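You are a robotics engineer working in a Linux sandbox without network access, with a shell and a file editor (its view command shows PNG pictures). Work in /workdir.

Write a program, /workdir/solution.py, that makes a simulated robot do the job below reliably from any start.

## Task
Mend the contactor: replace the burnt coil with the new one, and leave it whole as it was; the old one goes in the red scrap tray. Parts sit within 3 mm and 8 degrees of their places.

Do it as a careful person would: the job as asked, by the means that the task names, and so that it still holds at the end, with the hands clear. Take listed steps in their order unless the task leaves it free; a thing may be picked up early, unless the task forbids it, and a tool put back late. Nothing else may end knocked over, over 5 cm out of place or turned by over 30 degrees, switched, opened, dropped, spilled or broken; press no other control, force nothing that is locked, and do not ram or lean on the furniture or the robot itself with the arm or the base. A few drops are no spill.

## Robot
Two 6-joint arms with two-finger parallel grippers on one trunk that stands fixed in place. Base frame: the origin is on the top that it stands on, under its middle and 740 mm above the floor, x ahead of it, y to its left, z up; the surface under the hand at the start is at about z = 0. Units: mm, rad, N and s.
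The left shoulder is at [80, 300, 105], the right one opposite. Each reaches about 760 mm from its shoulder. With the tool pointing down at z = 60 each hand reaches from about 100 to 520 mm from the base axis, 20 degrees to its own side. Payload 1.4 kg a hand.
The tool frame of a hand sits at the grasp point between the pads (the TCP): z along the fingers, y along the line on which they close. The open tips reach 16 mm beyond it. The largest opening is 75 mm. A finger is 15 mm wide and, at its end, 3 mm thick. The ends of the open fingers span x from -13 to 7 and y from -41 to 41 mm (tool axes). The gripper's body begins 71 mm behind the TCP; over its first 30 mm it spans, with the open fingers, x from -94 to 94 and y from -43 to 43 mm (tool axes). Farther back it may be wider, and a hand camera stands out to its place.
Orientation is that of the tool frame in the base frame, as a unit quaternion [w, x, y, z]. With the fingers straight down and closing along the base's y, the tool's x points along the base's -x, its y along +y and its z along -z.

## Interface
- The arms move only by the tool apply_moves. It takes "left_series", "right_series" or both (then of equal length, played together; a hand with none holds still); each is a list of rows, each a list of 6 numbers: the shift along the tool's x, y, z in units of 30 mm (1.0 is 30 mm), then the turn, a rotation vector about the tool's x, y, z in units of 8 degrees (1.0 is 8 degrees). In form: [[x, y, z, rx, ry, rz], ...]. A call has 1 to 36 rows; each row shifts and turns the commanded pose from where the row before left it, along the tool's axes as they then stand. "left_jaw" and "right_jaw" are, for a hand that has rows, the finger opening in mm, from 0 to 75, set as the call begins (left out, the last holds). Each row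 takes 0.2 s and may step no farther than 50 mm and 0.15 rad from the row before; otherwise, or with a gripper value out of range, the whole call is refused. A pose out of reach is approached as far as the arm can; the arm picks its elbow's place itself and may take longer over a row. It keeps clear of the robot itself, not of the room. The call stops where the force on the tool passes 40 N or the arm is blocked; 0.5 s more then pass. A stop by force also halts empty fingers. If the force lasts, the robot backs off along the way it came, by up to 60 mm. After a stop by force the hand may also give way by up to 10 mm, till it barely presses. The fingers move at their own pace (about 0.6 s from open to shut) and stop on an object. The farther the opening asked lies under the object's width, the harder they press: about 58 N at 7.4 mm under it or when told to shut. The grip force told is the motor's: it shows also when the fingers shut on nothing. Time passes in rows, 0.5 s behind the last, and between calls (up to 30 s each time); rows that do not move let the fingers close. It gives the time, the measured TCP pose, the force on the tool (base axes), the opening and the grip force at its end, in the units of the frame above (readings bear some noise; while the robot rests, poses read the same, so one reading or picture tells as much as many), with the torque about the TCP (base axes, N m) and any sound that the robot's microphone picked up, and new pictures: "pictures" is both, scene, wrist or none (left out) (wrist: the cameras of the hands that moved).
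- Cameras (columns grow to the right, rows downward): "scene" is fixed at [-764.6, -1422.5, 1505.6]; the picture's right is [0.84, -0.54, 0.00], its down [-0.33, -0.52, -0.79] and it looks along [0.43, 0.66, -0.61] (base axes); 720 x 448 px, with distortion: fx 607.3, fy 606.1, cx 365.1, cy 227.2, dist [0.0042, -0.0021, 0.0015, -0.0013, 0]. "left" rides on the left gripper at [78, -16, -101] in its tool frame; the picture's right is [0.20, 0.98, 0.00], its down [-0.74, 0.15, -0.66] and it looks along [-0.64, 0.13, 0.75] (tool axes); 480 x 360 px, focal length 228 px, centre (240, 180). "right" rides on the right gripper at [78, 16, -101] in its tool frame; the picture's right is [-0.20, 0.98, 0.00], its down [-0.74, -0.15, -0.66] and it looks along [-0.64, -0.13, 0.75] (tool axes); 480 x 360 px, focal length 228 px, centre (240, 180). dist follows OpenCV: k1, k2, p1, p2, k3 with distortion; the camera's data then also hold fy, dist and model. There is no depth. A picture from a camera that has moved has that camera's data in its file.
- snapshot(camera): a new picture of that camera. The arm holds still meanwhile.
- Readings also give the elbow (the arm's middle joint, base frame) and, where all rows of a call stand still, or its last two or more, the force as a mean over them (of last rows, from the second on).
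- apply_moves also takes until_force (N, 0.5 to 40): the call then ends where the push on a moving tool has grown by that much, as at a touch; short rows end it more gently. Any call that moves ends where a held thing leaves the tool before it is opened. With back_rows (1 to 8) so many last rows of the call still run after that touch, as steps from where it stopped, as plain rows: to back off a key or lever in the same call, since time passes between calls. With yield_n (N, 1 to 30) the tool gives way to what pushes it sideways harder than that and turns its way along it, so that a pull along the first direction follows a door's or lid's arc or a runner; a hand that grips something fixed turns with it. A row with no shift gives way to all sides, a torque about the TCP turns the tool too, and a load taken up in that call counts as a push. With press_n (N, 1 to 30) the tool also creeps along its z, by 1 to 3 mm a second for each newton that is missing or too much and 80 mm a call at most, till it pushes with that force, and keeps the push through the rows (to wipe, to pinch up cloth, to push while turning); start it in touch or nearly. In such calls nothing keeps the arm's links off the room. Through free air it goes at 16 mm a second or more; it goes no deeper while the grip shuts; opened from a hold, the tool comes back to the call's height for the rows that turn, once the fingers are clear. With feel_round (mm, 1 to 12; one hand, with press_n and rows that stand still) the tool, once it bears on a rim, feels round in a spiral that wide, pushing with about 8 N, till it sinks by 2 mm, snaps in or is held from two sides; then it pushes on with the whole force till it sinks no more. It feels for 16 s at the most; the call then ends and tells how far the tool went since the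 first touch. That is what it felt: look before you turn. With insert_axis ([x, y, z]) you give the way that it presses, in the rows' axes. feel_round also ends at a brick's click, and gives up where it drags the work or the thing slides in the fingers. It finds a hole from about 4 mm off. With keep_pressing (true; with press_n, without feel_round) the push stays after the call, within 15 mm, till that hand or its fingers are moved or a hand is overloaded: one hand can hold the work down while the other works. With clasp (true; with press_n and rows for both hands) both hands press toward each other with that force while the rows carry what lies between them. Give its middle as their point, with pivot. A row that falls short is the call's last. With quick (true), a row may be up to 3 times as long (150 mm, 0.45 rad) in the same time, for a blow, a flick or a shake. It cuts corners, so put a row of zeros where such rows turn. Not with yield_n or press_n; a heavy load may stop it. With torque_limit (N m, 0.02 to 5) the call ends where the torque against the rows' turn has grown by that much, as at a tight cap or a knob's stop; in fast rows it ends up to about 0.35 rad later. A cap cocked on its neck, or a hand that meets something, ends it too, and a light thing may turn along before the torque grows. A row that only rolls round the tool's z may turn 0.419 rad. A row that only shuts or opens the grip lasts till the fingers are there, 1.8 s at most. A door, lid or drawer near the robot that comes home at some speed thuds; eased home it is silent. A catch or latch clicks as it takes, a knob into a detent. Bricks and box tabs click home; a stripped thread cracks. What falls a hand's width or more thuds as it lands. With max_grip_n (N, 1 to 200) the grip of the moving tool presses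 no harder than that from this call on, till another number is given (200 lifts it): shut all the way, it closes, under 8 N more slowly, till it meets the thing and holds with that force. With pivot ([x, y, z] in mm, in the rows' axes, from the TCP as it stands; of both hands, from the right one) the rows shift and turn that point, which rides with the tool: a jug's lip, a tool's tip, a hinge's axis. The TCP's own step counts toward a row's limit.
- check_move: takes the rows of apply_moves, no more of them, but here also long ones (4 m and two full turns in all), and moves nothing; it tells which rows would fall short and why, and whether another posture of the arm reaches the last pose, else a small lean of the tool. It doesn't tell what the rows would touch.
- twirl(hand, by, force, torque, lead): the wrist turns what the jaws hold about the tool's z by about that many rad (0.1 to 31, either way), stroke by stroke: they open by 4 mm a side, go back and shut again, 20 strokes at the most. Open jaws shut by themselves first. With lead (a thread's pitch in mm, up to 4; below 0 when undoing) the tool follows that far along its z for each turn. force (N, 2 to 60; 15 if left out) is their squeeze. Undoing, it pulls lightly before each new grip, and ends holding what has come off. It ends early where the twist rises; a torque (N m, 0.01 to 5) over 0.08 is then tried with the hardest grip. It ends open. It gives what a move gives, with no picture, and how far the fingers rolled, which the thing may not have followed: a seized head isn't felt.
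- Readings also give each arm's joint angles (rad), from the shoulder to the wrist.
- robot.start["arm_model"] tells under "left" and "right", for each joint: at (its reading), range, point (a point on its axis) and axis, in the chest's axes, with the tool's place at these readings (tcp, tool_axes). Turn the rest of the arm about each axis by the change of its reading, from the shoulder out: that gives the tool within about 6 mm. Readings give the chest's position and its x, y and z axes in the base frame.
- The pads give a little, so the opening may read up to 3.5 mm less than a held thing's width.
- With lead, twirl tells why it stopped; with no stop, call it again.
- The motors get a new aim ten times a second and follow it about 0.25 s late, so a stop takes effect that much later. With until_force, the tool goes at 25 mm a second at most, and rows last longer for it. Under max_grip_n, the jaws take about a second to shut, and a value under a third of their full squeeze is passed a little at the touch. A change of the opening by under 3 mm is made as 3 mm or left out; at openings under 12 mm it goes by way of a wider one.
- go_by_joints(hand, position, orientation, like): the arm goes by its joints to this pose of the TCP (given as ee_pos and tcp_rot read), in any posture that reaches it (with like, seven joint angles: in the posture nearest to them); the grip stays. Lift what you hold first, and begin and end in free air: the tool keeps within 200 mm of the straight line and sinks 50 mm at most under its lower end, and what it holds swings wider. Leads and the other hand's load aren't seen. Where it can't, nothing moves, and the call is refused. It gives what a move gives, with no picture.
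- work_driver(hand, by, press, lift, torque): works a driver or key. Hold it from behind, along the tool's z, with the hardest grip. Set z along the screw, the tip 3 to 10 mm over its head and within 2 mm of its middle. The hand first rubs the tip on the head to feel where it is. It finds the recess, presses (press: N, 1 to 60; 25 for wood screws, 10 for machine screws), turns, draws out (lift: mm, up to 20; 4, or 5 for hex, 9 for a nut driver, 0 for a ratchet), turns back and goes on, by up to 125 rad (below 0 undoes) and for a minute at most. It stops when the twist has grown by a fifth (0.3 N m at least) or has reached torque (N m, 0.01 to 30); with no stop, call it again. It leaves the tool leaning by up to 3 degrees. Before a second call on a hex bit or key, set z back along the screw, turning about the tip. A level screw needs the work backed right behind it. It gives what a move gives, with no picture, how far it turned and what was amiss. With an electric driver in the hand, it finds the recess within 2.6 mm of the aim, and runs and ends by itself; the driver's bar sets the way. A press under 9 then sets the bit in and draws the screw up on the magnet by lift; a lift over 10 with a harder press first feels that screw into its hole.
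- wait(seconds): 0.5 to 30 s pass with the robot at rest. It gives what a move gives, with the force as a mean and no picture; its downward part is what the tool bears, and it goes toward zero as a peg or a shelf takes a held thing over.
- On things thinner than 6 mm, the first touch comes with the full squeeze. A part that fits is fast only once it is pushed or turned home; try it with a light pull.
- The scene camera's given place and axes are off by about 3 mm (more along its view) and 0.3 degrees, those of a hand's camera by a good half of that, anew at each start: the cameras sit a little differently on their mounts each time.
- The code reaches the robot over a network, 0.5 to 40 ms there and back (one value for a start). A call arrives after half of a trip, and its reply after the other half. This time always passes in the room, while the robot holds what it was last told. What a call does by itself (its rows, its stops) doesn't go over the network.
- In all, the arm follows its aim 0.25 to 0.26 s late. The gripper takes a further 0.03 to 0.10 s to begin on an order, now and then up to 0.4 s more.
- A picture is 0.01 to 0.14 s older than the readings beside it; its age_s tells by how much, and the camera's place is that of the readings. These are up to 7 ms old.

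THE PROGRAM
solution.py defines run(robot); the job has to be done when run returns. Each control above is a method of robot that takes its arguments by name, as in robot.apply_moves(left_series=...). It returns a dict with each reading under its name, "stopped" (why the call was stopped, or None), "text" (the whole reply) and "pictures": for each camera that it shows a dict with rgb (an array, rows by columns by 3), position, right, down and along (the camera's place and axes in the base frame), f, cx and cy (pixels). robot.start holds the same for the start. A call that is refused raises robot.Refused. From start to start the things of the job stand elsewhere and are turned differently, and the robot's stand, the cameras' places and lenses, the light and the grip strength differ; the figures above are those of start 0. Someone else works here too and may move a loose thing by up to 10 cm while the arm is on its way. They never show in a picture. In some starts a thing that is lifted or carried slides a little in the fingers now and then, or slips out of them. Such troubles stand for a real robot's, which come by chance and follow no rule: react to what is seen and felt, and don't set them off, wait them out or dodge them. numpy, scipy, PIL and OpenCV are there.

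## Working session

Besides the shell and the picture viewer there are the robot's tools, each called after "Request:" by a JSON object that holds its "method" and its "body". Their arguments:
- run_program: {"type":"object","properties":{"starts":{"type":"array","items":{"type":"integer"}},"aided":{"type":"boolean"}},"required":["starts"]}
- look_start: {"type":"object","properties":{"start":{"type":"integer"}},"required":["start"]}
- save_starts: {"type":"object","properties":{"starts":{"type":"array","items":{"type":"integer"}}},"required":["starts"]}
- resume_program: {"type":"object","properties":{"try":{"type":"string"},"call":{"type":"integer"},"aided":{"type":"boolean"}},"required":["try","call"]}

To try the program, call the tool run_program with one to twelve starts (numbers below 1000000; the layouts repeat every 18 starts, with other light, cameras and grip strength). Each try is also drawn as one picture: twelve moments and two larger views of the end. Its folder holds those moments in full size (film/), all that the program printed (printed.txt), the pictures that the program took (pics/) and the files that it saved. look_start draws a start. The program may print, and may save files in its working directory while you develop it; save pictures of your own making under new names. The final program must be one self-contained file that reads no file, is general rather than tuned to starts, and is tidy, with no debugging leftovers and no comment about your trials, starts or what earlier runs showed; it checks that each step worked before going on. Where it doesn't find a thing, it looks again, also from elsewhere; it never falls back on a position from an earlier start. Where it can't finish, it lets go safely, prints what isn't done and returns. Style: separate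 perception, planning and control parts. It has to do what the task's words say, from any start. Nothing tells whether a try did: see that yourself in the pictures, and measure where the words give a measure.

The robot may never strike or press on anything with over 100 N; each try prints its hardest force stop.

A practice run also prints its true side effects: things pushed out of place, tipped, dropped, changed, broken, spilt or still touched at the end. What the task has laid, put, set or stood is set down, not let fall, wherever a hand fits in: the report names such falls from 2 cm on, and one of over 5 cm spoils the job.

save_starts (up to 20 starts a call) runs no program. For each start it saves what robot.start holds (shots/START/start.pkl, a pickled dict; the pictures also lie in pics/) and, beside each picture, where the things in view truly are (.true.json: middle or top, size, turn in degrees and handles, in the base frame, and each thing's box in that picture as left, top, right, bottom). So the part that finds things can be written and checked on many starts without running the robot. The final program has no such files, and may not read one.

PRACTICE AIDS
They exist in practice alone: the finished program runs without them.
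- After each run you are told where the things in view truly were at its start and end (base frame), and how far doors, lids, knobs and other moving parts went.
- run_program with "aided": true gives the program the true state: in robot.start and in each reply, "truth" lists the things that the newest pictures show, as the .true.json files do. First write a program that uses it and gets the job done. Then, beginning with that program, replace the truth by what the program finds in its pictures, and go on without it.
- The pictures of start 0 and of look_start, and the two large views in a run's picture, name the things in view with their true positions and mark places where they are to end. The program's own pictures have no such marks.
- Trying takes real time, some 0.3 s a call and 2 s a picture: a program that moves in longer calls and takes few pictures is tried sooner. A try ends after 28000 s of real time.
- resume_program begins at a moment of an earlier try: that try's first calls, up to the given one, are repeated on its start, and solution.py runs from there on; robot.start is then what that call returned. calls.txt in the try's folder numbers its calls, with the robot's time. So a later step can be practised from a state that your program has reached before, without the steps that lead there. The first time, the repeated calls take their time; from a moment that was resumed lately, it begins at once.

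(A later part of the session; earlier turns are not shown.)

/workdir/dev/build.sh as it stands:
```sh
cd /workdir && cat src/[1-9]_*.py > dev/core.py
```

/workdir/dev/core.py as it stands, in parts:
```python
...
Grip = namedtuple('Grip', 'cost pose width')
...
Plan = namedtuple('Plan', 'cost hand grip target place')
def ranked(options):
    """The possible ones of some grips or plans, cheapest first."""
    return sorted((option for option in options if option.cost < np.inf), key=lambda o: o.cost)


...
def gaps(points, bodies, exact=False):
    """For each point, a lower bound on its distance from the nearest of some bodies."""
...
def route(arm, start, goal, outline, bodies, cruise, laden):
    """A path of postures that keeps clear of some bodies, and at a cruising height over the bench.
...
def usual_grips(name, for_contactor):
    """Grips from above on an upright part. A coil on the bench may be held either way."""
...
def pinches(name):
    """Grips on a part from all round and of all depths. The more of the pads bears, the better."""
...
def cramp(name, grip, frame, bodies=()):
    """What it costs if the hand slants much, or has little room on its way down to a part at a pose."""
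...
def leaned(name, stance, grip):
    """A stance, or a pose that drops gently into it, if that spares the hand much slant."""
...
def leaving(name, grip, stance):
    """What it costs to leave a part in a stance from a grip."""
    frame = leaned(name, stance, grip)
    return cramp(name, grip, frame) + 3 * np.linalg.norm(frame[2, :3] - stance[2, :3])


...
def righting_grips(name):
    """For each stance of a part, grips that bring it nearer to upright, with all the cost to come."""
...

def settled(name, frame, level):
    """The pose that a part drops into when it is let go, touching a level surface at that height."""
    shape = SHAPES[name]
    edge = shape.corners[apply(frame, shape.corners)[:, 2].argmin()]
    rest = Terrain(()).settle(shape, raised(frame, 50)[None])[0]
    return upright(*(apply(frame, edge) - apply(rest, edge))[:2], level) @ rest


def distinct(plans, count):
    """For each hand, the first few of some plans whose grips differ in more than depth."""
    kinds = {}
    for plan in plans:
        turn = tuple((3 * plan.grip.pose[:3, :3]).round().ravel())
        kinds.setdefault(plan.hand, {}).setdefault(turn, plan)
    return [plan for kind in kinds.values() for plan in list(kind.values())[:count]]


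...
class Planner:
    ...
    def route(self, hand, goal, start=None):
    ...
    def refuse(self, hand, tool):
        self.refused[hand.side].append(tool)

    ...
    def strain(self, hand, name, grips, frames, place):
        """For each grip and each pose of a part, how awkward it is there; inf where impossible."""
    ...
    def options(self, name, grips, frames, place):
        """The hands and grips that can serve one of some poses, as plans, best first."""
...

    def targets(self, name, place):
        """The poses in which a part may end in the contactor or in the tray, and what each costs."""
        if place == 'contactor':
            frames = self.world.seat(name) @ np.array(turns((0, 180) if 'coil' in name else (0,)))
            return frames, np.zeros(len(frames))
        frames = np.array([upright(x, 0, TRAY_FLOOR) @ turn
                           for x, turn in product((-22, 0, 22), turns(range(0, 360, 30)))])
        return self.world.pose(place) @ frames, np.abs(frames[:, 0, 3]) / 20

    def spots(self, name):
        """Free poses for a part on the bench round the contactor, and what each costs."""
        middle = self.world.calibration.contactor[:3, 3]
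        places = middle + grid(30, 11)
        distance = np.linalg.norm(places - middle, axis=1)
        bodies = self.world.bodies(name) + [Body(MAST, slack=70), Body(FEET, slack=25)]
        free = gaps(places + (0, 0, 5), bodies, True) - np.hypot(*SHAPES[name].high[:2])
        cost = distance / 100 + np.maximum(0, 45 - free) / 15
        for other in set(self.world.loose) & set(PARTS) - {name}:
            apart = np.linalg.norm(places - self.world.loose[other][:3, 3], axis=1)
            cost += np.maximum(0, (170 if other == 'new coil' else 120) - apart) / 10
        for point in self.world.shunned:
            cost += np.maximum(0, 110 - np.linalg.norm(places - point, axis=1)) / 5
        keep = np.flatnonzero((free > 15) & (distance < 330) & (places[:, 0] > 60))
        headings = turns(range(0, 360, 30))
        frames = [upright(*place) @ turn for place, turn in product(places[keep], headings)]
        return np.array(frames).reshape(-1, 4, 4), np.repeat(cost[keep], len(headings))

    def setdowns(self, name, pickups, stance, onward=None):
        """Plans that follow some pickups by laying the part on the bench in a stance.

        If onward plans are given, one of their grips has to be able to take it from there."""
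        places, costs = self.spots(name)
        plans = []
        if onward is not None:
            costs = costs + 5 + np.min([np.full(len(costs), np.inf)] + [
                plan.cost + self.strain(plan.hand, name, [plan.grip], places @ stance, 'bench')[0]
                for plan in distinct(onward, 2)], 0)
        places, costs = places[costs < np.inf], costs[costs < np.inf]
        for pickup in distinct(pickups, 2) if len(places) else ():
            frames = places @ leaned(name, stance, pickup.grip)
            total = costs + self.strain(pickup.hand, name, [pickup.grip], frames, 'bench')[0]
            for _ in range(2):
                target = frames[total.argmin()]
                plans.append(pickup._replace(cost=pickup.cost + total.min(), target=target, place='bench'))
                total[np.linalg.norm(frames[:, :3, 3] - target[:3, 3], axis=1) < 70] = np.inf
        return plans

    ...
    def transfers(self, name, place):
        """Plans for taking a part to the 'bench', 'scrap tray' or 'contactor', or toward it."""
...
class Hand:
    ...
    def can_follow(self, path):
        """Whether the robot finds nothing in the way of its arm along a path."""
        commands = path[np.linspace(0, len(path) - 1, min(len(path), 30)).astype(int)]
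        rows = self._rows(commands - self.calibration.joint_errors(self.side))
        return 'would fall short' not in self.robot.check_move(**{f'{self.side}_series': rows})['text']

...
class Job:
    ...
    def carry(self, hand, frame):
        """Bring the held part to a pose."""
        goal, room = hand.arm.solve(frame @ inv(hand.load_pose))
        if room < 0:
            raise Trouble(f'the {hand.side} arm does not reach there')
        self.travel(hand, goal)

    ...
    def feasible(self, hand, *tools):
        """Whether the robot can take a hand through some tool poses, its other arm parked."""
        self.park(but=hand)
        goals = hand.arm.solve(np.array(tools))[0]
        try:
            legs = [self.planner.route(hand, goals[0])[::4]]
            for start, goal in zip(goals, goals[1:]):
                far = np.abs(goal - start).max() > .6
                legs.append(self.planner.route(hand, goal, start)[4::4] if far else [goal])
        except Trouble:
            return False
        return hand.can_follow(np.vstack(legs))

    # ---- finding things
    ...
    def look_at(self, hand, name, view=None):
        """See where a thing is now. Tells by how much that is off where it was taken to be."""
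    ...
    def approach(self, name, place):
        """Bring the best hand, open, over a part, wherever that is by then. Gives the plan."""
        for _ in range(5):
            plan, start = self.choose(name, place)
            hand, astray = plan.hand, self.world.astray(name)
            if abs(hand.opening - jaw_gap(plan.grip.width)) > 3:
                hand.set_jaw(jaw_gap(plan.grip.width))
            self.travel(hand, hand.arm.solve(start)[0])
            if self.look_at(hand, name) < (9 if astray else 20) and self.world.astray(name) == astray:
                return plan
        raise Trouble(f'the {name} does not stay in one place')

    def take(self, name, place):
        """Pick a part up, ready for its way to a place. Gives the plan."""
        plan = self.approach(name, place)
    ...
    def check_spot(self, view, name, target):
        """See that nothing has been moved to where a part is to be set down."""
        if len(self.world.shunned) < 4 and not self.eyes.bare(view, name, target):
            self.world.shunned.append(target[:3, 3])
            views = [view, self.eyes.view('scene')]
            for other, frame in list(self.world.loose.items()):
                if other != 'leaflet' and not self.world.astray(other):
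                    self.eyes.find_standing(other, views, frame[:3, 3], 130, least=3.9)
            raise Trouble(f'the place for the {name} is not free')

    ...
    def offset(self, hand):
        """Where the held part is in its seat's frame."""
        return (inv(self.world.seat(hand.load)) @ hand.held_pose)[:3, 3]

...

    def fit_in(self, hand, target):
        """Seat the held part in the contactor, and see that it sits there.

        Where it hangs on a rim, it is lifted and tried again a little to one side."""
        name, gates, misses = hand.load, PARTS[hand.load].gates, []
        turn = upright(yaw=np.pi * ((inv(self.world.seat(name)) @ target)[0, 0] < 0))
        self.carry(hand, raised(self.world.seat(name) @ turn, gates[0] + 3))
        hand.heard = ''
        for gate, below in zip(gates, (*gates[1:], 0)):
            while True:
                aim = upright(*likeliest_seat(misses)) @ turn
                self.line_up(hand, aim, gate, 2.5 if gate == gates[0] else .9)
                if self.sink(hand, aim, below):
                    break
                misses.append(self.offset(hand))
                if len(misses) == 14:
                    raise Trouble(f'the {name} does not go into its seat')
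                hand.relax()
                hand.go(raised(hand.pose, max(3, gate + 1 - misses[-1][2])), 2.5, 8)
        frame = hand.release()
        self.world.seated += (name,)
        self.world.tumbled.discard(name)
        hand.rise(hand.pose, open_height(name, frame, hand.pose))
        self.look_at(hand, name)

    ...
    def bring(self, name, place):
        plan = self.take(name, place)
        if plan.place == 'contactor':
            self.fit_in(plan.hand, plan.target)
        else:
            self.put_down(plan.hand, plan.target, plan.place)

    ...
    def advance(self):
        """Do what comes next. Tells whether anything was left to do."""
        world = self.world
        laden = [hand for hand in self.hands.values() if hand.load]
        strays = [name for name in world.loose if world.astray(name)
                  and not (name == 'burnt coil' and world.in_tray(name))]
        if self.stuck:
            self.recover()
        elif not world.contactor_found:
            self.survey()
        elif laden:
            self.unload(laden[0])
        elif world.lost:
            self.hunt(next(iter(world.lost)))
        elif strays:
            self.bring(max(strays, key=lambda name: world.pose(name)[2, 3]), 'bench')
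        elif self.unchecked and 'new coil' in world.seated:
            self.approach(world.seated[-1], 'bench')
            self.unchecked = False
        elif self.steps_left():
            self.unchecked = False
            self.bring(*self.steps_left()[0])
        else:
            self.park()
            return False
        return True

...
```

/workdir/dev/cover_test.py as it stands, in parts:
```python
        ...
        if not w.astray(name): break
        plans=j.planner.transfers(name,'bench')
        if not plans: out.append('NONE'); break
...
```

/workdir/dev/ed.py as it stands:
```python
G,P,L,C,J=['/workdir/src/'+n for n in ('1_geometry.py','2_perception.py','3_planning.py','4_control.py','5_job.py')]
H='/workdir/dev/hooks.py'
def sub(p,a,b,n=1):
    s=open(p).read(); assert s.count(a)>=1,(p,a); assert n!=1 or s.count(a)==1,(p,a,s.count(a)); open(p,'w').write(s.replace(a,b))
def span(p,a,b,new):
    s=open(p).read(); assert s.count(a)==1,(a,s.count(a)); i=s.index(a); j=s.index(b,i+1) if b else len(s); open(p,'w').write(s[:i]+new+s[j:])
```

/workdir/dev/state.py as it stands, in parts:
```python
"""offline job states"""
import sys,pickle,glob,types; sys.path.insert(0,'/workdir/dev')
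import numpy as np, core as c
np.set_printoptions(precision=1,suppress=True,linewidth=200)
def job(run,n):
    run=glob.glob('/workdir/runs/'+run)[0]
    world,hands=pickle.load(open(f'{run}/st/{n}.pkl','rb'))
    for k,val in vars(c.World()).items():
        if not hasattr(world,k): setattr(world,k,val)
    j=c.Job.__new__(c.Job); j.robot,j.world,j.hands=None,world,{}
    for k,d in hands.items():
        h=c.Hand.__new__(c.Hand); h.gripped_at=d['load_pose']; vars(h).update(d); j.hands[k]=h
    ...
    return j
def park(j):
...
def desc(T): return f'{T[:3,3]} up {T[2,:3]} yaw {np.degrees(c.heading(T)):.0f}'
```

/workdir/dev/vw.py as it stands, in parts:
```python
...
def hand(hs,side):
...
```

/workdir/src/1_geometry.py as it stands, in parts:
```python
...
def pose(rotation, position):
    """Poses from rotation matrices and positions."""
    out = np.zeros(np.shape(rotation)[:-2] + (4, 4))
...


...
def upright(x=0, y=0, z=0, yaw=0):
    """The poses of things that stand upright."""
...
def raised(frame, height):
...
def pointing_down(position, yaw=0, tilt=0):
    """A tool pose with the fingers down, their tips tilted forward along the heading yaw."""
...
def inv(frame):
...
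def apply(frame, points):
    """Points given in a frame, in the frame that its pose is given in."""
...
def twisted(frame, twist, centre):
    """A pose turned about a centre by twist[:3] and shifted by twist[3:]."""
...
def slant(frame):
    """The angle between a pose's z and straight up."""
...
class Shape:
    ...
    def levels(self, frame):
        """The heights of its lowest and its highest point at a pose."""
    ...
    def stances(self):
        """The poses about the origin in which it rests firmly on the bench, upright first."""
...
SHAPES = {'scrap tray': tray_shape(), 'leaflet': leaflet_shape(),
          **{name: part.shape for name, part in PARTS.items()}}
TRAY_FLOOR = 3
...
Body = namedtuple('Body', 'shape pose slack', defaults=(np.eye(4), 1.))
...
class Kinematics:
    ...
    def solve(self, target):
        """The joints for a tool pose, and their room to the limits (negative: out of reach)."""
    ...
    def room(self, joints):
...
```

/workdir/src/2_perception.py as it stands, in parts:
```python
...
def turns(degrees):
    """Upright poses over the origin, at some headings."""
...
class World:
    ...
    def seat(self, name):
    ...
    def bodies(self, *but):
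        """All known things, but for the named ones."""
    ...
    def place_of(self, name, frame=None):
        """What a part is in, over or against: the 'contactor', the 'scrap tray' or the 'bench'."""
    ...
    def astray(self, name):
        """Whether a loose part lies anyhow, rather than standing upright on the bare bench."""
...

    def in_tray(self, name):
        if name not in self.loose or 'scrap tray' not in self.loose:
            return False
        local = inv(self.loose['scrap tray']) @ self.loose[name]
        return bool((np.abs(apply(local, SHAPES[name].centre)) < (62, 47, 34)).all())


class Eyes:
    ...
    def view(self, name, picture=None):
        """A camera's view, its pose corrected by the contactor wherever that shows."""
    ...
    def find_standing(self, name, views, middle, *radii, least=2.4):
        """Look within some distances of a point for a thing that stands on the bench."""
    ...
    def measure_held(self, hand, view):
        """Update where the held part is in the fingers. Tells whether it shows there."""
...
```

```bash
cd /workdir/dev && export OMP_NUM_THREADS=1 OPENBLAS_NUM_THREADS=1 && cat > t.py <<'EOF'
from state import *
for run,name,k in (('021_start1','cover',None),('021_start9','contact carrier',None)):
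    sh=c.SHAPES[name]
    print(name,[ (s[2,:3].round(2).tolist(), round(g[0].cost,1) if g else None) for s,g in zip(sh.stances,c.righting_grips(name))])
    j=job(run,5); park(j); w=j.world; w.seated=('burnt coil','armature'); w.loose[name]=c.upright(200,200,0,.3)
    for si,st in enumerate(sh.stances):
        if st[2,2]>-.3: continue
        w.loose[name]=c.upright(220,-80,0,.3)@st
        for step in range(4):
            pl=j.planner.transfers(name,'bench')
            if not pl: print('none'); break
            print(si,step,[(round(p.cost),p.hand.side[0],p.grip.width,p.target[2,:3].round(1).tolist(),p.target[:2,3].round().tolist()) for p in pl[:3]])
            w.loose[name]=c.settled(name,pl[0].target,0)
            if not w.astray(name): break
EOF
python t.py
```

```text
cover [([0.0, 0.0, 1.0], np.float64(11.1)), ([1.0, 0.0, 0.0], np.float64(13.6)), ([0.0, 1.0, 0.0], np.float64(16.8)), ([0.0, -1.0, 0.0], np.float64(16.8)), ([-1.0, 0.0, 0.0], np.float64(13.6)), ([-0.0, 0.0, -1.0], np.float64(27.2))]
5 0 [(52, 'l', 58, [-0.0, 0.0, -1.0], [334.0, 352.0]), (52, 'l', 58, [-0.0, 0.0, -1.0], [334.0, 352.0]), (56, 'l', 58, [-0.0, 0.0, -1.0], [244.0, 352.0])]
5 1 [(49, 'l', 58, [-0.0, 0.0, -1.0], [334.0, 352.0]), (50, 'l', 58, [-0.0, 0.0, -1.0], [334.0, 352.0]), (53, 'l', 58, [-0.0, 0.0, -1.0], [244.0, 352.0])]
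5 2 [(47, 'l', 58, [-0.0, 0.0, -1.0], [334.0, 352.0]), (48, 'l', 58, [-0.0, 0.0, -1.0], [334.0, 352.0]), (52, 'l', 58, [-0.0, 0.0, -1.0], [244.0, 352.0])]
5 3 [(47, 'l', 58, [-0.0, 0.0, -1.0], [334.0, 352.0]), (48, 'l', 58, [-0.0, 0.0, -1.0], [334.0, 352.0]), (52, 'l', 58, [-0.0, 0.0, -1.0], [244.0, 352.0])]
contact carrier [([0.0, 0.0, 1.0], np.float64(14.5)), ([1.0, 0.0, 0.0], np.float64(14.2)), ([0.0, 1.0, 0.0], np.float64(18.2)), ([0.0, -1.0, 0.0], np.float64(18.2)), ([-1.0, 0.0, 0.0], np.float64(14.2)), ([0.0, 0.84, -0.54], np.float64(19.7)), ([0.0, -0.84, -0.54], np.float64(19.7)), ([0.56, 0.0, -0.83], np.float64(26.3)), ([-0.56, 0.0, -0.83], np.float64(26.3)), ([-0.0, 0.0, -1.0], np.float64(27.8))]
5 0 [(29, 'r', 68, [0.0, 0.6, 0.8], [515.0, -170.0]), (29, 'r', 68, [0.0, 0.6, 0.8], [234.0, -98.0]), (36, 'r', 20, [1.0, 0.3, 0.0], [275.0, -79.0])]
6 0 [(23, 'l', 68, [-0.0, -0.6, 0.8], [359.0, 361.0]), (23, 'l', 68, [-0.0, -0.6, 0.8], [359.0, 361.0]), (24, 'l', 68, [-0.0, -0.6, 0.8], [204.0, -98.0])]
7 0 [(32, 'r', 36, [1.0, 0.0, 0.0], [195.0, -115.0]), (32, 'l', 36, [1.0, 0.0, 0.0], [155.0, -49.0]), (32, 'l', 36, [1.0, 0.0, 0.0], [155.0, -49.0])]
7 1 [(14, 'l', 36, [0.3, 0.0, 0.9], [362.0, 357.0]), (14, 'l', 36, [0.3, 0.0, 0.9], [362.0, 357.0]), (15, 'r', 36, [0.3, -0.0, 0.9], [155.0, 75.0])]
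8 0 [(31, 'r', 36, [-1.0, 0.0, -0.1], [155.0, 62.0]), (32, 'r', 36, [-1.0, 0.0, -0.1], [185.0, -118.0]), (33, 'r', 36, [-1.0, 0.0, -0.1], [155.0, 62.0])]
8 1 [(33, 'r', 36, [-1.0, 0.0, -0.1], [155.0, 62.0]), (33, 'r', 36, [-1.0, 0.0, -0.1], [185.0, -118.0]), (33, 'r', 36, [-1.0, 0.0, -0.1], [155.0, 62.0])]
8 2 [(33, 'r', 36, [-1.0, 0.0, -0.1], [155.0, 62.0]), (33, 'r', 36, [-1.0, 0.0, -0.1], [185.0, -118.0]), (33, 'r', 36, [-1.0, 0.0, -0.1], [155.0, 62.0])]
8 3 [(33, 'r', 36, [-1.0, 0.0, -0.1], [155.0, 62.0]), (33, 'r', 36, [-1.0, 0.0, -0.1], [185.0, -118.0]), (33, 'r', 36, [-1.0, 0.0, -0.1], [155.0, 62.0])]
9 0 [(34, 'l', 36, [1.0, 0.0, -0.1], [155.0, -49.0]), (34, 'l', 36, [1.0, 0.0, -0.1], [155.0, 101.0]), (37, 'r', 36, [1.0, 0.0, -0.1], [228.0, -89.0])]
9 1 [(33, 'l', 36, [1.0, 0.0, -0.1], [155.0, -49.0]), (33, 'l', 36, [1.0, 0.0, -0.1], [155.0, 101.0]), (34, 'l', 36, [1.0, 0.0, -0.1], [155.0, -49.0])]
9 2 [(33, 'l', 36, [1.0, 0.0, -0.1], [155.0, -49.0]), (33, 'l', 36, [1.0, 0.0, -0.1], [155.0, 101.0]), (34, 'l', 36, [1.0, 0.0, -0.1], [155.0, -49.0])]
9 3 [(33, 'l', 36, [1.0, 0.0, -0.1], [155.0, -49.0]), (33, 'l', 36, [1.0, 0.0, -0.1], [155.0, 101.0]), (34, 'l', 36, [1.0, 0.0, -0.1], [155.0, -49.0])]
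```

```bash
cd /workdir/dev && export OMP_NUM_THREADS=1 OPENBLAS_NUM_THREADS=1 && cat > t.py <<'EOF'
from state import *
name='cover'; sh=c.SHAPES[name]
j=job('021_start1',5); park(j); w=j.world; w.seated=('burnt coil','armature'); P=j.planner
w.loose[name]=c.upright(220,-80,0,.3)@sh.stances[5]
pl=P.transfers(name,'bench')[0]; w.loose[name]=c.settled(name,pl.target,0); print(desc(w.loose[name]))
for g in c.righting_grips(name)[5][:6]: print('onward',round(g.cost,1),g.width,g.pose[:3,3],'tilt',np.degrees(np.pi-c.slant(sh.stances[5]@g.pose)).round(),(sh.stances[5]@g.pose)[2,:3],[round(c.leaving(name,g,s),1) for s in sh.stances])
_s=P.setdowns
def setdowns(name,pickups,stance,onward=None):
    r=_s(name,pickups,stance,onward)
    print(stance[2,:3],[(round(p.cost,1),p.hand.side,p.grip.pose[:3,3],np.degrees(np.pi-c.slant(c.leaned(name,stance,p.grip)@p.grip.pose)).round()) for p in c.distinct(pickups,2)],[round(p.cost,1) for p in r]); return r
P.setdowns=setdowns
P.transfers(name,'bench')
print('carrier'); name='contact carrier'; sh=c.SHAPES[name]
w.loose.pop('cover'); w.loose[name]=c.upright(220,-80,0,.3)@sh.stances[8]
pl=P.transfers(name,'bench')[0]; w.loose[name]=c.settled(name,pl.target,0); print(desc(pl.target),desc(w.loose[name]))
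EOF
python t.py
```

```text
[334.4 351.6  88.1] up [ 0.  0. -1.] yaw 120
onward 27.2 58 [ 2.5  0.  38.2] tilt 36.0 [-0.6  0.  -0.8] [np.float64(inf), np.float64(2.0), np.float64(inf), np.float64(inf), np.float64(inf), np.float64(1.2)]
onward 27.2 58 [-2.5  0.  38.2] tilt 36.0 [-0.6  0.  -0.8] [np.float64(inf), np.float64(inf), np.float64(inf), np.float64(inf), np.float64(2.0), np.float64(1.2)]
onward 27.2 58 [ 4.3  0.  35.7] tilt 36.0 [-0.6  0.  -0.8] [np.float64(inf), np.float64(2.0), np.float64(inf), np.float64(inf), np.float64(inf), np.float64(1.2)]
onward 27.2 58 [-4.3  0.  35.7] tilt 36.0 [-0.6  0.  -0.8] [np.float64(inf), np.float64(inf), np.float64(inf), np.float64(inf), np.float64(2.0), np.float64(1.2)]
onward 27.3 58 [ 6.   0.  33.3] tilt 36.0 [-0.6  0.  -0.8] [np.float64(inf), np.float64(2.0), np.float64(inf), np.float64(inf), np.float64(inf), np.float64(1.2)]
onward 27.3 58 [-6.   0.  33.3] tilt 36.0 [-0.6  0.  -0.8] [np.float64(inf), np.float64(inf), np.float64(inf), np.float64(inf), np.float64(2.0), np.float64(1.2)]
[1. 0. 0.] [(np.float64(8.4), 'left', array([11.7, -0. , 39. ]), np.float64(36.0)), (np.float64(8.5), 'left', array([ 2.5,  0. , 38.2]), np.float64(39.0))] [np.float64(inf), np.float64(inf), np.float64(inf), np.float64(inf)]
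[-1.  0.  0.] [(np.float64(9.6), 'left', array([-4.7,  0. , 39.4]), np.float64(51.0)), (np.float64(11.2), 'left', array([-1.2,  0. , 34.9]), np.float64(57.0))] [np.float64(inf), np.float64(inf), np.float64(inf), np.float64(inf)]
[-0.  0. -1.] [(np.float64(5.9), 'left', array([-2.,  0., 38.]), np.float64(0.0)), (np.float64(6.1), 'left', array([-2.2,  0. , 44.4]), np.float64(12.0))] [np.float64(48.7), np.float64(52.7), np.float64(49.5), np.float64(54.0)]
carrier
[-1.  0.  0.] [(np.float64(7.0), 'right', array([-6.2,  0. ,  5.1]), np.float64(41.0)), (np.float64(8.6), 'right', array([-6.7,  0. ,  1.3]), np.float64(53.0)), (np.float64(8.9), 'left', array([-6.2,  0. ,  5.1]), np.float64(41.0)), (np.float64(9.2), 'left', array([ 0.8, -0. ,  6.9]), np.float64(41.0))] [np.float64(31.2), np.float64(31.8), np.float64(32.7), np.float64(33.4), np.float64(33.3), np.float64(33.8), np.float64(37.6), np.float64(38.9)]
[154.4  62.5  36.1] up [-1.   0.  -0.1] yaw -90 [154.4  91.2  35.9] up [-0.6 -0.  -0.8] yaw -90
```

```bash
cd /workdir/dev && export OMP_NUM_THREADS=1 OPENBLAS_NUM_THREADS=1 && cat > t.py <<'EOF'
from state import *
j=job('021_start1',5); park(j); w=j.world; P=j.planner; h=j.hands['left']
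places,costs=P.spots('cover')
print('tilt  share/min strain at tool heights')
for tilt in (-57,-45,-36,-25,-15,0,15,36,45,57):
    out=[]
    for z in (10,40,70):
        g=c.Grip(0,c.pointing_down((0,0,z),0,np.radians(tilt)),58)
        s=P.strain(h,'cover' if z>20 else 'armature',[g],places,'bench')[0]
        out.append(f'{np.isfinite(s).mean():.3f}/{(s+costs).min():.1f}')
    print(tilt,out)
EOF
python t.py
```

```text
tilt  share/min strain at tool heights
-57 ['0.115/9.9', '0.073/9.9', '0.094/9.9']
-45 ['0.146/10.0', '0.094/10.0', '0.167/10.0']
-36 ['0.198/10.0', '0.167/10.0', '0.167/10.0']
-25 ['0.302/9.8', '0.208/10.1', '0.208/10.1']
-15 ['0.490/9.8', '0.281/10.2', '0.281/10.2']
0 ['0.406/9.4', '0.406/10.4', '0.417/10.4']
15 ['0.385/9.4', '0.365/9.4', '0.365/9.4']
36 ['0.208/9.5', '0.260/9.4', '0.260/9.4']
45 ['0.198/9.7', '0.167/9.4', '0.229/9.4']
57 ['0.135/9.7', '0.167/9.7', '0.177/9.4']
```

```bash
cd /workdir/dev && cat > t2.py <<'EOF'
from ed import *
span(L,"def settled(","def distinct(",'''def settled(name, frame, level):
    """The pose that a part drops into when it is let go, touching a level surface at that height."""
    shape = SHAPES[name]
    up = max((stance[2, :3] for stance in shape.stances), key=lambda up: up @ frame[2, :3])
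    turn = Rotation.align_vectors((0, 0, 1), frame[:3, :3] @ up)[0].as_rotvec()
    corners = apply(frame, shape.corners)
    rest = twisted(frame, np.r_[turn, 0, 0, 0], corners[corners[:, 2].argmin()])
    return raised(rest, level - shape.levels(rest)[0])


''')
span(L,"    def targets(self","    def spots(self",'''    def targets(self, name, place):
        """The upright poses in which a part may be left at a place, and what each costs."""
        if place == 'bench':
            return self.spots(name)
        if place == 'contactor':
            frames = self.world.seat(name) @ turns((0, 180) if 'coil' in name else (0,))
            return frames, np.zeros(len(frames))
        frames = np.array([upright(x, 0, TRAY_FLOOR) @ turn
                           for x, turn in product((-22, 0, 22), turns(range(0, 360, 30)))])
        return self.world.pose(place) @ frames, np.abs(frames[:, 0, 3]) / 20

''')
sub(L,"keep = np.flatnonzero((free > 15) & (distance < 330) & (places[:, 0] > 60))","keep = np.flatnonzero((free > 5) & (distance < 330) & (places[:, 0] > 60))")
span(L,"    def setdowns(self",None,'''    def setdowns(self, name, pickups, stance, place='bench', onward=()):
        """Plans that follow some pickups by laying the part at a place in a stance.

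        If onward plans are given, one of their grips has to be able to take it from there."""
        places, costs = self.targets(name, place)
        plans = []
        if onward and len(places):
            costs = costs + 5 + np.min([
                plan.cost + self.strain(plan.hand, name, [plan.grip], places @ stance, place)[0]
                for plan in distinct(onward, 3)], 0)
        places, costs = places[costs < np.inf], costs[costs < np.inf]
        for pickup in distinct(pickups, 8) if len(places) else ():
            if sum(plan.hand is pickup.hand for plan in ranked(plans)) < 4:
                frames = places @ leaned(name, stance, pickup.grip)
                total = pickup.cost + costs + self.strain(pickup.hand, name, [pickup.grip], frames, place)[0]
                for _ in range(2):
                    target = frames[total.argmin()]
                    plans.append(pickup._replace(cost=total.min(), target=target, place=place))
                    total[np.linalg.norm(frames[:, :3, 3] - target[:3, 3], axis=1) < 70] = np.inf
        return ranked(plans)

    def deliveries(self, name, place):
        """Plans that take an upright part to a place, or on the bench to where that is easier."""
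        source, plans, onward = self.world.place_of(name), [], ()
        pickups = self.options(name, usual_grips(name, source == 'contactor'),
                               self.world.pose(name)[None], source)
        if place != 'bench':
            (frames, costs), grips = self.targets(name, place), usual_grips(name, place == 'contactor')
            for pickup in pickups:
                if pickup.grip.width in [grip.width for grip in grips]:
                    total = costs + self.strain(pickup.hand, name, [pickup.grip], frames, place)[0]
                    plans.append(pickup._replace(cost=pickup.cost + total.min(),
                                                 target=frames[total.argmin()], place=place))
            onward = self.options(name, grips, frames, place)[:1]
            if not onward or min([plan.cost for plan in plans], default=np.inf) < 13:
                return ranked(plans)
        return ranked(plans + self.setdowns(name, pickups, np.eye(4), onward=onward))

    def rightings(self, name, pickups, place):
        """Plans that follow some pickups by standing the part upright on the bench, or a step
        nearer to that. In the scrap tray it may lie any way up."""
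        branches, plans = [], []
        for lying, (stance, grips) in enumerate(zip(SHAPES[name].stances, righting_grips(name))):
            usable = ranked(plan._replace(cost=plan.cost + leaving(name, plan.grip, stance))
                            for plan in pickups)
            if usable and (not lying or place == 'scrap tray'):
                branches.append((usable[0].cost, usable, stance, place, ()))
            elif usable and grips:
                onward = [Plan(grip.cost, hand, grip, None, place)
                          for grip, hand in product(grips, self.hands.values())]
                branches.append((usable[0].cost + grips[0].cost, usable, stance, place, onward))
        for bound, *branch in sorted(branches, key=lambda branch: branch[0]):
            if not plans or bound < plans[0].cost:
                plans = ranked(plans + self.setdowns(name, *branch))
        return plans

    def transfers(self, name, place):
        """Plans for taking a part to the 'bench', 'scrap tray' or 'contactor', or toward it."""
        world, frame = self.world, self.world.pose(name)
        plans = self.deliveries(name, place) if world.over_seat(name) or not world.astray(name) else []
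        if plans or name in world.seated:
            return plans
        near = [body for body in world.bodies(name) if gaps([frame[:3, 3]], [body])[0] < 160]
        near.append(Body(SHAPES[name], frame))
        grips = ranked(grip._replace(cost=grip.cost + cramp(name, grip, frame, near))
                       for grip in usual_grips(name, True) + pinches(name))
        pickups = self.options(name, grips, frame[None], world.place_of(name))
        return (place == 'scrap tray' and self.rightings(name, pickups, place)
                or self.rightings(name, pickups, 'bench'))

    def unloadings(self, hand):
        """Plans for putting what a hand holds on the bench."""
        grip = Grip(0, inv(hand.load_pose), hand.load_width)
        return self.rightings(hand.load, [Plan(0, hand, grip, None, 'bench')], 'bench')
''')
sub(P,"    def in_tray(self, name):",'''    def over_seat(self, name):
        """Whether a part is upright in its seat, or right over it."""
        local = inv(self.seat(name)) @ self.pose(name)
        return abs(local[0, 0]) > .99 and local[2, 2] > .99 and np.abs(local[:2, 3]).max() < 4

    def in_tray(self, name):''')
sub(J,'''            self.bring(max(strays, key=lambda name: world.pose(name)[2, 3]), 'bench')
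''','''            top = max(strays, key=lambda name: SHAPES[name].levels(world.pose(name))[0])
            self.bring(top, 'scrap tray' if top == 'burnt coil' else 'bench')
''')
# approach: check again after the close look
sub(J,'''            if self.look_at(hand, name) < (9 if astray else 20) and self.world.astray(name) == astray:
                return plan
''','''            if self.look_at(hand, name) < (9 if astray else 20) and self.world.astray(name) == astray:
                grip = self.world.pose(name) @ plan.grip.pose
                if self.feasible(hand, grip):
                    return plan
                self.planner.refuse(hand, grip)
''')
sub(J,'''        goals = hand.arm.solve(np.array(tools))[0]
        try:
            legs = [self.planner.route(hand, goals[0])[::4]]
            for start, goal in zip(goals, goals[1:]):
                far = np.abs(goal - start).max() > .6
                legs.append(self.planner.route(hand, goal, start)[4::4] if far else [goal])
        except Trouble:
            return False
        return hand.can_follow(np.vstack(legs))
''','''        goals, room = hand.arm.solve(np.array(tools))
        try:
            legs = [self.planner.route(hand, goal, start)[4::4] if np.abs(goal - start).max() > .5
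                    else [goal] for start, goal in zip([hand.joints, *goals], goals)]
        except Trouble:
            return False
        return room.min() > 0 and hand.can_follow(np.vstack(legs))
''')
sub(J,'''        self.carry(hand, raised(self.world.seat(name) @ turn, gates[0] + 3))
''','''        if name == 'cover':
            self.peek(hand, gates[0] + 3)
        self.carry(hand, raised(self.world.seat(name) @ turn, gates[0] + 3))
''')
sub(J,"    def fit_in(self, hand, target):",'''    def peek(self, hand, height):
        """Look at the contactor from beside it, before the held part comes to hide it."""
        near = np.copysign(80, self.offset(hand)[1])
        for side in (near, -near):
            frame = self.world.seat(hand.load) @ upright(0, side, height)
            if self.feasible(hand, frame @ inv(hand.load_pose)):
                self.carry(hand, frame)
                self.eyes.measure_held(hand, self.eyes.view(hand.side))
                return

    def fit_in(self, hand, target):''')
sub(J,"self.eyes.find_standing(other, views, frame[:3, 3], 130, least=3.9)","self.eyes.find_standing(other, views, frame[:3, 3], 130, least=3.9)")
sub('/workdir/dev/cover_test.py',"plans=j.planner.transfers(name,'bench')","plans=j.planner.transfers(name,'scrap tray' if name=='burnt coil' else 'bench')")
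sub('/workdir/dev/cover_test.py',"w.loose[name]=c.settled(name,pl.target,0)","w.loose[name]=c.settled(name,pl.target,0)\n        if pl.place=='scrap tray': out.append('tray'); break")
EOF
python t2.py && sh build.sh; export OMP_NUM_THREADS=1 OPENBLAS_NUM_THREADS=1; python cover_test.py 1 60 > /tmp/c1.txt & python cover_test.py 2 60 > /tmp/c2.txt; wait; cat /tmp/c1.txt /tmp/c2.txt | wc -l;  cat /tmp/c1.txt /tmp/c2.txt | grep -E "NONE|LOOP|burnt|', '.*', '| [0-9][0-9]s" | cut -c1-170
```

```text
97
start11 burnt coil scrap tray [ 133.3 -488.1   35.6] up [-0.6 -0.   0.8] yaw -6 ['13rw38', 'tray'] 3s
start9 burnt coil scrap tray [ 311.7 -197.    -0.3] up [-0. -0.  1.] yaw -64 ['10rw46', 'tray'] 1s
start7 armature bench [289.8 110.3  44.5] up [ 0.9  0.2 -0.5] yaw -141 ['NONE'] 1s
start7 burnt coil scrap tray [ 174.9 -229.5   30.2] up [ 0.  0. -1.] yaw -130 ['28rw46', 'tray'] 1s
start1 burnt coil contactor [315.5 -21.   31.6] up [-0.  1.  0.] yaw -112 ['7rw30', 'tray'] 1s
start11 cover contactor [ 201.  -249.1   81.6] up [-0.1  0.8 -0.5] yaw -11 ['NONE'] 0s
start13 cover contactor [234.1  64.9 162.1] up [-0.1  0.9 -0.5] yaw 122 ['NONE'] 0s
start1 burnt coil contactor [298.8  29.2  61.6] up [0.2 0.3 0.9] yaw -177 ['11rw38', 'tray'] 3s
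start7 burnt coil contactor [ 229.  -110.4   43.7] up [ 0.7  0.  -0.8] yaw 109 ['13rw46', 'tray'] 1s
start7 burnt coil bench [ 180.2 -207.8   23.1] up [-0. -1.  0.] yaw 83 ['17rw38', 'tray'] 1s
start2 burnt coil contactor [353.6 104.2  84.7] up [-0.   0.1 -1. ] yaw 132 ['11rw38', 'tray'] 1s
start17 burnt coil contactor [236.8 -86.2  60.2] up [-0.5  0.8  0.5] yaw 129 ['8rw30', 'tray'] 2s
start0 cover contactor [246.1  92.1 153.5] up [-0.3 -0.9  0. ] yaw -93 ['NONE'] 0s
start14 burnt coil contactor [235.9 -61.8  31.8] up [-1.   0.  -0.1] yaw -45 ['9rw46', 'tray'] 1s
start9 cover contactor [405.   82.  143.1] up [ 0.4  0.8 -0.5] yaw -63 ['NONE'] 1s
start15 armature contactor [ 154.8 -244.1   18.4] up [-0.  1.  0.] yaw -77 ['NONE'] 0s
```

Request:
{"method": "run_program", "body": {"starts": [1,2,4,7,8,9,11,12,13,16,3,14], "aided": true}}

```text
start 1: the program ran to its end; ended at 523 s after 276 calls; force stops 0; side effects: none; picture: runs/024_start1/film.png
truly, at the start (base frame, mm): new coil middle [299.0, 238.0, 15.0], turned -8.0 degrees; contactor cover middle [300.0, 50.0, 70.0], turned -90.0 degrees; red scrap tray top [320.0, -220.0, 3.0], turned -90.0 degrees; red scrap tray middle [320.0, -220.0, 20.0], turned -90.0 degrees; contactor leaflet middle [544.0, 97.0, 133.0], turned -91.0 degrees; parts box middle [620.0, -420.0, 25.0], turned -96.0 degrees
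truly, at the end (base frame, mm): contact carrier middle [300.0, 50.0, 91.0], turned -90.0 degrees; contactor cover middle [300.0, 50.0, 70.0], turned -90.0 degrees; burnt coil middle [325.0, -233.0, 18.0], turned 0.0 degrees; red scrap tray top [320.0, -220.0, 3.0], turned -90.0 degrees; red scrap tray middle [320.0, -220.0, 20.0], turned -90.0 degrees; parts box middle [620.0, -420.0, 25.0], turned -96.0 degrees
Trouble: the armature slipped out of the fingers.
Done: the new coil is in, the contactor is whole, the burnt coil is in the scrap tray.
calls 276 time 523 cpu 114

start 2: the program ran to its end; ended at 1366 s after 862 calls; force stops 2, the hardest at 42 N; side effects: none; picture: runs/024_start2/film.png
truly, at the start (base frame, mm): new coil middle [165.0, 163.0, 15.0], turned 65.0 degrees; contactor cover middle [350.0, 100.0, 70.0], turned -90.0 degrees; red scrap tray top [370.0, -170.0, 3.0], turned -90.0 degrees; red scrap tray middle [370.0, -170.0, 20.0], turned -90.0 degrees; contactor leaflet middle [580.0, 220.0, 133.0], turned -96.0 degrees; parts box middle [670.0, -370.0, 25.0], turned -96.0 degrees
truly, at the end (base frame, mm): contact carrier middle [423.0, -40.0, 20.0], turned -43.0 degrees; contactor cover middle [350.0, 100.0, 70.0], turned -90.0 degrees; burnt coil middle [371.0, -169.0, 18.0], turned -1.0 degrees; red scrap tray top [370.0, -170.0, 3.0], turned -90.0 degrees; red scrap tray middle [370.0, -170.0, 20.0], turned -90.0 degrees; contactor leaflet middle [580.0, 220.0, 133.0], turned -96.0 degrees
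Trouble: the right arm does not reach there.
Trouble: the fingers met something on their way round the contact carrier.
Trouble: the fingers met something on their way round the contact carrier.
Trouble: the fingers met something on their way round the contact carrier.
Trouble: the fingers met something on their way round the contact carrier.
Trouble: the fingers met something on their way round the contact carrier.
Trouble: the fingers met something on their way round the cover.
Done: the new coil is in, the contactor is whole, the burnt coil is in the scrap tray.
calls 862 time 1366 cpu 239

start 4: the program ran to its end; ended at 419 s after 228 calls; force stops 0; side effects: none; picture: runs/024_start4/film.png
truly, at the start (base frame, mm): new coil middle [272.0, 71.0, 15.0], turned 152.0 degrees; contact carrier middle [250.0, -100.0, 91.0], turned -90.0 degrees; contactor cover middle [250.0, -100.0, 70.0], turned -90.0 degrees; red scrap tray top [270.0, -370.0, 3.0], turned -90.0 degrees; red scrap tray middle [270.0, -370.0, 20.0], turned -90.0 degrees; contactor leaflet middle [497.0, -126.0, 133.0], turned -89.0 degrees; parts box middle [570.0, -570.0, 25.0], turned -96.0 degrees
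truly, at the end (base frame, mm): contact carrier middle [249.0, -100.0, 91.0], turned -90.0 degrees; contactor cover middle [250.0, -100.0, 70.0], turned -90.0 degrees; burnt coil middle [270.0, -371.0, 18.0], turned 179.0 degrees; red scrap tray top [270.0, -370.0, 3.0], turned -90.0 degrees; red scrap tray middle [270.0, -370.0, 20.0], turned -90.0 degrees; contactor leaflet middle [497.0, -126.0, 133.0], turned -89.0 degrees; parts box middle [570.0, -570.0, 25.0], turned -96.0 degrees
Done: the new coil is in, the contactor is whole, the burnt coil is in the scrap tray.
calls 228 time 419 cpu 88

start 7: the program ran to its end; ended at 423 s after 220 calls; force stops 0; side effects: none; picture: runs/024_start7/film.png
truly, at the start (base frame, mm): new coil middle [20.0, 88.0, 15.0], turned -23.0 degrees; contact carrier middle [200.0, -50.0, 91.0], turned -90.0 degrees; contactor cover middle [200.0, -50.0, 70.0], turned -90.0 degrees; red scrap tray top [220.0, -320.0, 3.0], turned -90.0 degrees; red scrap tray middle [220.0, -320.0, 20.0], turned -90.0 degrees; contactor leaflet middle [461.0, -98.0, 133.0], turned -93.0 degrees; parts box middle [520.0, -520.0, 25.0], turned -96.0 degrees; spray bottle middle [730.0, 50.0, 255.0], turned 90.0 degrees; duct cover middle [820.0, 300.0, 123.0], turned 90.0 degrees
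truly, at the end (base frame, mm): new coil middle [199.0, -50.0, 46.0], turned 90.0 degrees; steel armature middle [199.0, -50.0, 67.0], turned -90.0 degrees; contact carrier middle [199.0, -50.0, 91.0], turned -90.0 degrees; contactor cover middle [200.0, -50.0, 70.0], turned -90.0 degrees; burnt coil middle [219.0, -320.0, 18.0], turned 179.0 degrees; red scrap tray top [220.0, -320.0, 3.0], turned -90.0 degrees; red scrap tray middle [220.0, -320.0, 20.0], turned -90.0 degrees; parts box middle [520.0, -520.0, 25.0], turned -96.0 degrees; contactor leaflet middle [461.0, -98.0, 133.0], turned -93.0 degrees
Done: the new coil is in, the contactor is whole, the burnt coil is in the scrap tray.
calls 220 time 422 cpu 94

start 8: the program ran to its end; ended at 371 s after 206 calls; force stops 0; side effects: none; picture: runs/024_start8/film.png
truly, at the start (base frame, mm): new coil middle [114.0, -54.0, 15.0], turned 103.0 degrees; contact carrier middle [247.0, -106.0, 91.0], turned -45.0 degrees; contactor cover middle [247.0, -106.0, 70.0], turned -45.0 degrees; red scrap tray top [453.0, -283.0, 3.0], turned -45.0 degrees; red scrap tray middle [453.0, -283.0, 20.0], turned -45.0 degrees; spray bottle middle [552.0, 339.0, 255.0], turned 135.0 degrees; duct cover middle [438.0, 580.0, 123.0], turned 135.0 degrees; contactor leaflet middle [467.0, 36.0, 133.0], turned -43.0 degrees; spray bottle trigger middle [577.0, 313.0, 345.0], turned to -0.0 degrees (shut 0.0, open 20.0); parts box middle [806.0, -212.0, 25.0], turned -51.0 degrees
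truly, at the end (base frame, mm): new coil middle [247.0, -107.0, 46.0], turned 135.0 degrees; contact carrier middle [247.0, -107.0, 91.0], turned -45.0 degrees; contactor cover middle [247.0, -106.0, 70.0], turned -45.0 degrees; burnt coil middle [453.0, -286.0, 18.0], turned -135.0 degrees; red scrap tray top [453.0, -283.0, 3.0], turned -45.0 degrees; duct cover middle [438.0, 580.0, 123.0], turned 135.0 degrees; red scrap tray middle [453.0, -283.0, 20.0], turned -45.0 degrees; spray bottle middle [552.0, 339.0, 255.0], turned 135.0 degrees; spray bottle trigger middle [577.0, 313.0, 345.0], turned to -0.0 degrees (shut 0.0, open 20.0)
truly, parts that move: spray bottle trigger turns from 0 (shut) to 20 (open) degrees: -0 at the start, -0 to -0 on the way, -0 at the end
Done: the new coil is in, the contactor is whole, the burnt coil is in the scrap tray.
calls 206 time 371 cpu 86

start 9: the program ran to its end; ended at 397 s after 209 calls; force stops 0; side effects: none; picture: runs/024_start9/film.png
truly, at the start (base frame, mm): new coil middle [295.0, 204.0, 15.0], turned -98.0 degrees; contact carrier middle [300.0, 50.0, 91.0], turned -90.0 degrees; contactor cover middle [300.0, 50.0, 70.0], turned -90.0 degrees; red scrap tray middle [320.0, -220.0, 20.0], turned -90.0 degrees; contactor leaflet middle [543.0, 134.0, 133.0], turned -97.0 degrees; parts box middle [620.0, -420.0, 25.0], turned -96.0 degrees
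truly, at the end (base frame, mm): contact carrier middle [299.0, 50.0, 91.0], turned -90.0 degrees; contactor cover middle [300.0, 50.0, 70.0], turned -90.0 degrees; burnt coil middle [320.0, -222.0, 18.0], turned 0.0 degrees; red scrap tray top [321.0, -220.0, 3.0], turned -90.0 degrees; red scrap tray middle [321.0, -220.0, 20.0], turned -90.0 degrees; contactor leaflet middle [543.0, 134.0, 133.0], turned -97.0 degrees; parts box middle [620.0, -420.0, 25.0], turned -96.0 degrees
Done: the new coil is in, the contactor is whole, the burnt coil is in the scrap tray.
calls 209 time 397 cpu 87

start 11: the program ran to its end; ended at 538 s after 285 calls; force stops 0; side effects: none; picture: runs/024_start11/film.png
truly, at the start (base frame, mm): new coil middle [302.0, 33.0, 15.0], turned 118.0 degrees; contact carrier middle [200.0, -200.0, 91.0], turned -90.0 degrees; contactor cover middle [200.0, -200.0, 70.0], turned -90.0 degrees; red scrap tray top [220.0, -470.0, 3.0], turned -90.0 degrees; contactor leaflet middle [455.0, -173.0, 133.0], turned -91.0 degrees; red scrap tray middle [220.0, -470.0, 20.0], turned -90.0 degrees; parts box middle [520.0, -670.0, 25.0], turned -96.0 degrees; duct cover middle [820.0, 150.0, 123.0], turned 90.0 degrees
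truly, at the end (base frame, mm): new coil middle [200.0, -201.0, 46.0], turned 91.0 degrees; contactor cover middle [200.0, -200.0, 70.0], turned -90.0 degrees; burnt coil middle [219.0, -472.0, 18.0], turned 179.0 degrees; red scrap tray top [220.0, -470.0, 3.0], turned -90.0 degrees; red scrap tray middle [220.0, -470.0, 20.0], turned -90.0 degrees; contactor leaflet middle [455.0, -173.0, 133.0], turned -91.0 degrees; parts box middle [520.0, -670.0, 25.0], turned -96.0 degrees
Trouble: the right arm does not reach there.
Trouble: the right arm does not reach there.
Done: the new coil is in, the contactor is whole, the burnt coil is in the scrap tray.
calls 285 time 538 cpu 117

start 12: the program ran to its end; ended at 541 s after 299 calls; force stops 0; side effects: none; picture: runs/024_start12/film.png
truly, at the start (base frame, mm): new coil middle [173.0, 59.0, 15.0], turned 49.0 degrees; contact carrier middle [200.0, -100.0, 91.0], turned -90.0 degrees; contactor cover middle [200.0, -100.0, 70.0], turned -90.0 degrees; red scrap tray top [220.0, -370.0, 3.0], turned -90.0 degrees; red scrap tray middle [220.0, -370.0, 20.0], turned -90.0 degrees; contactor leaflet middle [419.0, -66.0, 133.0], turned -98.0 degrees; parts box middle [520.0, -570.0, 25.0], turned -96.0 degrees; duct cover middle [820.0, 250.0, 123.0], turned 90.0 degrees
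truly, at the end (base frame, mm): new coil middle [199.0, -100.0, 46.0], turned -90.0 degrees; steel armature middle [199.0, -99.0, 67.0], turned -90.0 degrees; contact carrier middle [198.0, -99.0, 91.0], turned -89.0 degrees; contactor cover middle [200.0, -100.0, 70.0], turned -90.0 degrees; burnt coil middle [219.0, -370.0, 18.0], turned 180.0 degrees; red scrap tray top [220.0, -370.0, 3.0], turned -90.0 degrees; red scrap tray middle [220.0, -370.0, 20.0], turned -90.0 degrees; parts box middle [520.0, -570.0, 25.0], turned -96.0 degrees; contactor leaflet middle [419.0, -66.0, 133.0], turned -98.0 degrees
Trouble: the new coil slipped out of the fingers.
Done: the new coil is in, the contactor is whole, the burnt coil is in the scrap tray.
calls 299 time 541 cpu 118

start 13: the program ran to its end; ended at 411 s after 224 calls; force stops 0; side effects: none; picture: runs/024_start13/film.png
truly, at the start (base frame, mm): new coil middle [333.0, 207.0, 15.0], turned -149.0 degrees; contact carrier middle [300.0, 50.0, 91.0], turned -90.0 degrees; contactor cover middle [300.0, 50.0, 70.0], turned -90.0 degrees; red scrap tray middle [320.0, -220.0, 20.0], turned -90.0 degrees; contactor leaflet middle [540.0, 126.0, 133.0], turned -100.0 degrees; parts box middle [620.0, -420.0, 25.0], turned -96.0 degrees
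truly, at the end (base frame, mm): contact carrier middle [300.0, 50.0, 91.0], turned -90.0 degrees; contactor cover middle [300.0, 50.0, 70.0], turned -90.0 degrees; burnt coil middle [327.0, -221.0, 18.0], turned -1.0 degrees; red scrap tray top [320.0, -220.0, 3.0], turned -90.0 degrees; red scrap tray middle [320.0, -220.0, 20.0], turned -90.0 degrees; contactor leaflet middle [540.0, 126.0, 133.0], turned -100.0 degrees
Done: the new coil is in, the contactor is whole, the burnt coil is in the scrap tray.
calls 224 time 411 cpu 90

start 16: the program ran to its end; ended at 438 s after 238 calls; force stops 0; side effects: none; picture: runs/024_start16/film.png
truly, at the start (base frame, mm): new coil middle [161.0, 55.0, 15.0], turned -120.0 degrees; contact carrier middle [200.0, -100.0, 91.0], turned -90.0 degrees; contactor cover middle [200.0, -100.0, 70.0], turned -90.0 degrees; red scrap tray top [220.0, -370.0, 3.0], turned -90.0 degrees; red scrap tray middle [220.0, -370.0, 20.0], turned -90.0 degrees; contactor leaflet middle [461.0, -54.0, 133.0], turned -93.0 degrees; parts box middle [520.0, -570.0, 25.0], turned -96.0 degrees; duct cover middle [820.0, 250.0, 123.0], turned 90.0 degrees
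truly, at the end (base frame, mm): new coil middle [199.0, -100.0, 46.0], turned 90.0 degrees; steel armature middle [199.0, -101.0, 67.0], turned -90.0 degrees; contact carrier middle [200.0, -101.0, 91.0], turned -90.0 degrees; contactor cover middle [200.0, -100.0, 70.0], turned -90.0 degrees; burnt coil middle [219.0, -370.0, 18.0], turned -180.0 degrees; red scrap tray top [220.0, -370.0, 3.0], turned -90.0 degrees; red scrap tray middle [220.0, -370.0, 20.0], turned -90.0 degrees; parts box middle [520.0, -570.0, 25.0], turned -96.0 degrees; contactor leaflet middle [461.0, -54.0, 133.0], turned -93.0 degrees
Done: the new coil is in, the contactor is whole, the burnt coil is in the scrap tray.
calls 238 time 438 cpu 92

start 3: the program ran to its end; ended at 443 s after 244 calls; force stops 0; side effects: none; picture: runs/024_start3/film.png
truly, at the start (base frame, mm): new coil middle [231.0, 180.0, 15.0], turned -43.0 degrees; contact carrier middle [300.0, 50.0, 91.0], turned -90.0 degrees; contactor cover middle [300.0, 50.0, 70.0], turned -90.0 degrees; red scrap tray top [320.0, -220.0, 3.0], turned -90.0 degrees; red scrap tray middle [320.0, -220.0, 20.0], turned -90.0 degrees; parts box middle [620.0, -420.0, 25.0], turned -96.0 degrees; contactor leaflet middle [535.0, -32.0, 133.0], turned -86.0 degrees
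truly, at the end (base frame, mm): contact carrier middle [300.0, 50.0, 91.0], turned -90.0 degrees; contactor cover middle [300.0, 50.0, 70.0], turned -91.0 degrees; burnt coil middle [325.0, -238.0, 18.0], turned 0.0 degrees; red scrap tray top [320.0, -220.0, 3.0], turned -90.0 degrees; red scrap tray middle [320.0, -220.0, 20.0], turned -90.0 degrees; parts box middle [620.0, -420.0, 25.0], turned -96.0 degrees
Done: the new coil is in, the contactor is whole, the burnt coil is in the scrap tray.
calls 244 time 443 cpu 91

start 14: the program ran to its end; ended at 482 s after 267 calls; force stops 0; side effects: none; picture: runs/024_start14/film.png
truly, at the start (base frame, mm): new coil middle [55.0, -72.0, 15.0], turned 133.0 degrees; contact carrier middle [283.0, -71.0, 91.0], turned -45.0 degrees; contactor cover middle [283.0, -71.0, 70.0], turned -45.0 degrees; red scrap tray top [488.0, -247.0, 3.0], turned -45.0 degrees; red scrap tray middle [488.0, -247.0, 20.0], turned -45.0 degrees; contactor leaflet middle [468.0, 84.0, 133.0], turned -44.0 degrees; duct cover middle [474.0, 615.0, 123.0], turned 135.0 degrees; insulated screwdriver middle [799.0, 332.0, 133.0], turned 147.0 degrees
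truly, at the end (base frame, mm): steel armature middle [283.0, -71.0, 67.0], turned -45.0 degrees; contact carrier middle [283.0, -70.0, 91.0], turned -45.0 degrees; contactor cover middle [283.0, -71.0, 70.0], turned -45.0 degrees; burnt coil middle [489.0, -249.0, 18.0], turned -135.0 degrees; red scrap tray top [488.0, -247.0, 3.0], turned -45.0 degrees; duct cover middle [474.0, 615.0, 123.0], turned 135.0 degrees; red scrap tray middle [488.0, -247.0, 20.0], turned -45.0 degrees; contactor leaflet middle [468.0, 84.0, 133.0], turned -44.0 degrees
truly, parts that move: spray bottle trigger turns from 0 (shut) to 20 (open) degrees: -0 at the start, -0 to -0 on the way, -0 at the end
Trouble: the cover slipped out of the fingers.
Trouble: the contact carrier does not show where it should.
Done: the new coil is in, the contactor is whole, the burnt coil is in the scrap tray.
calls 267 time 482 cpu 128
```

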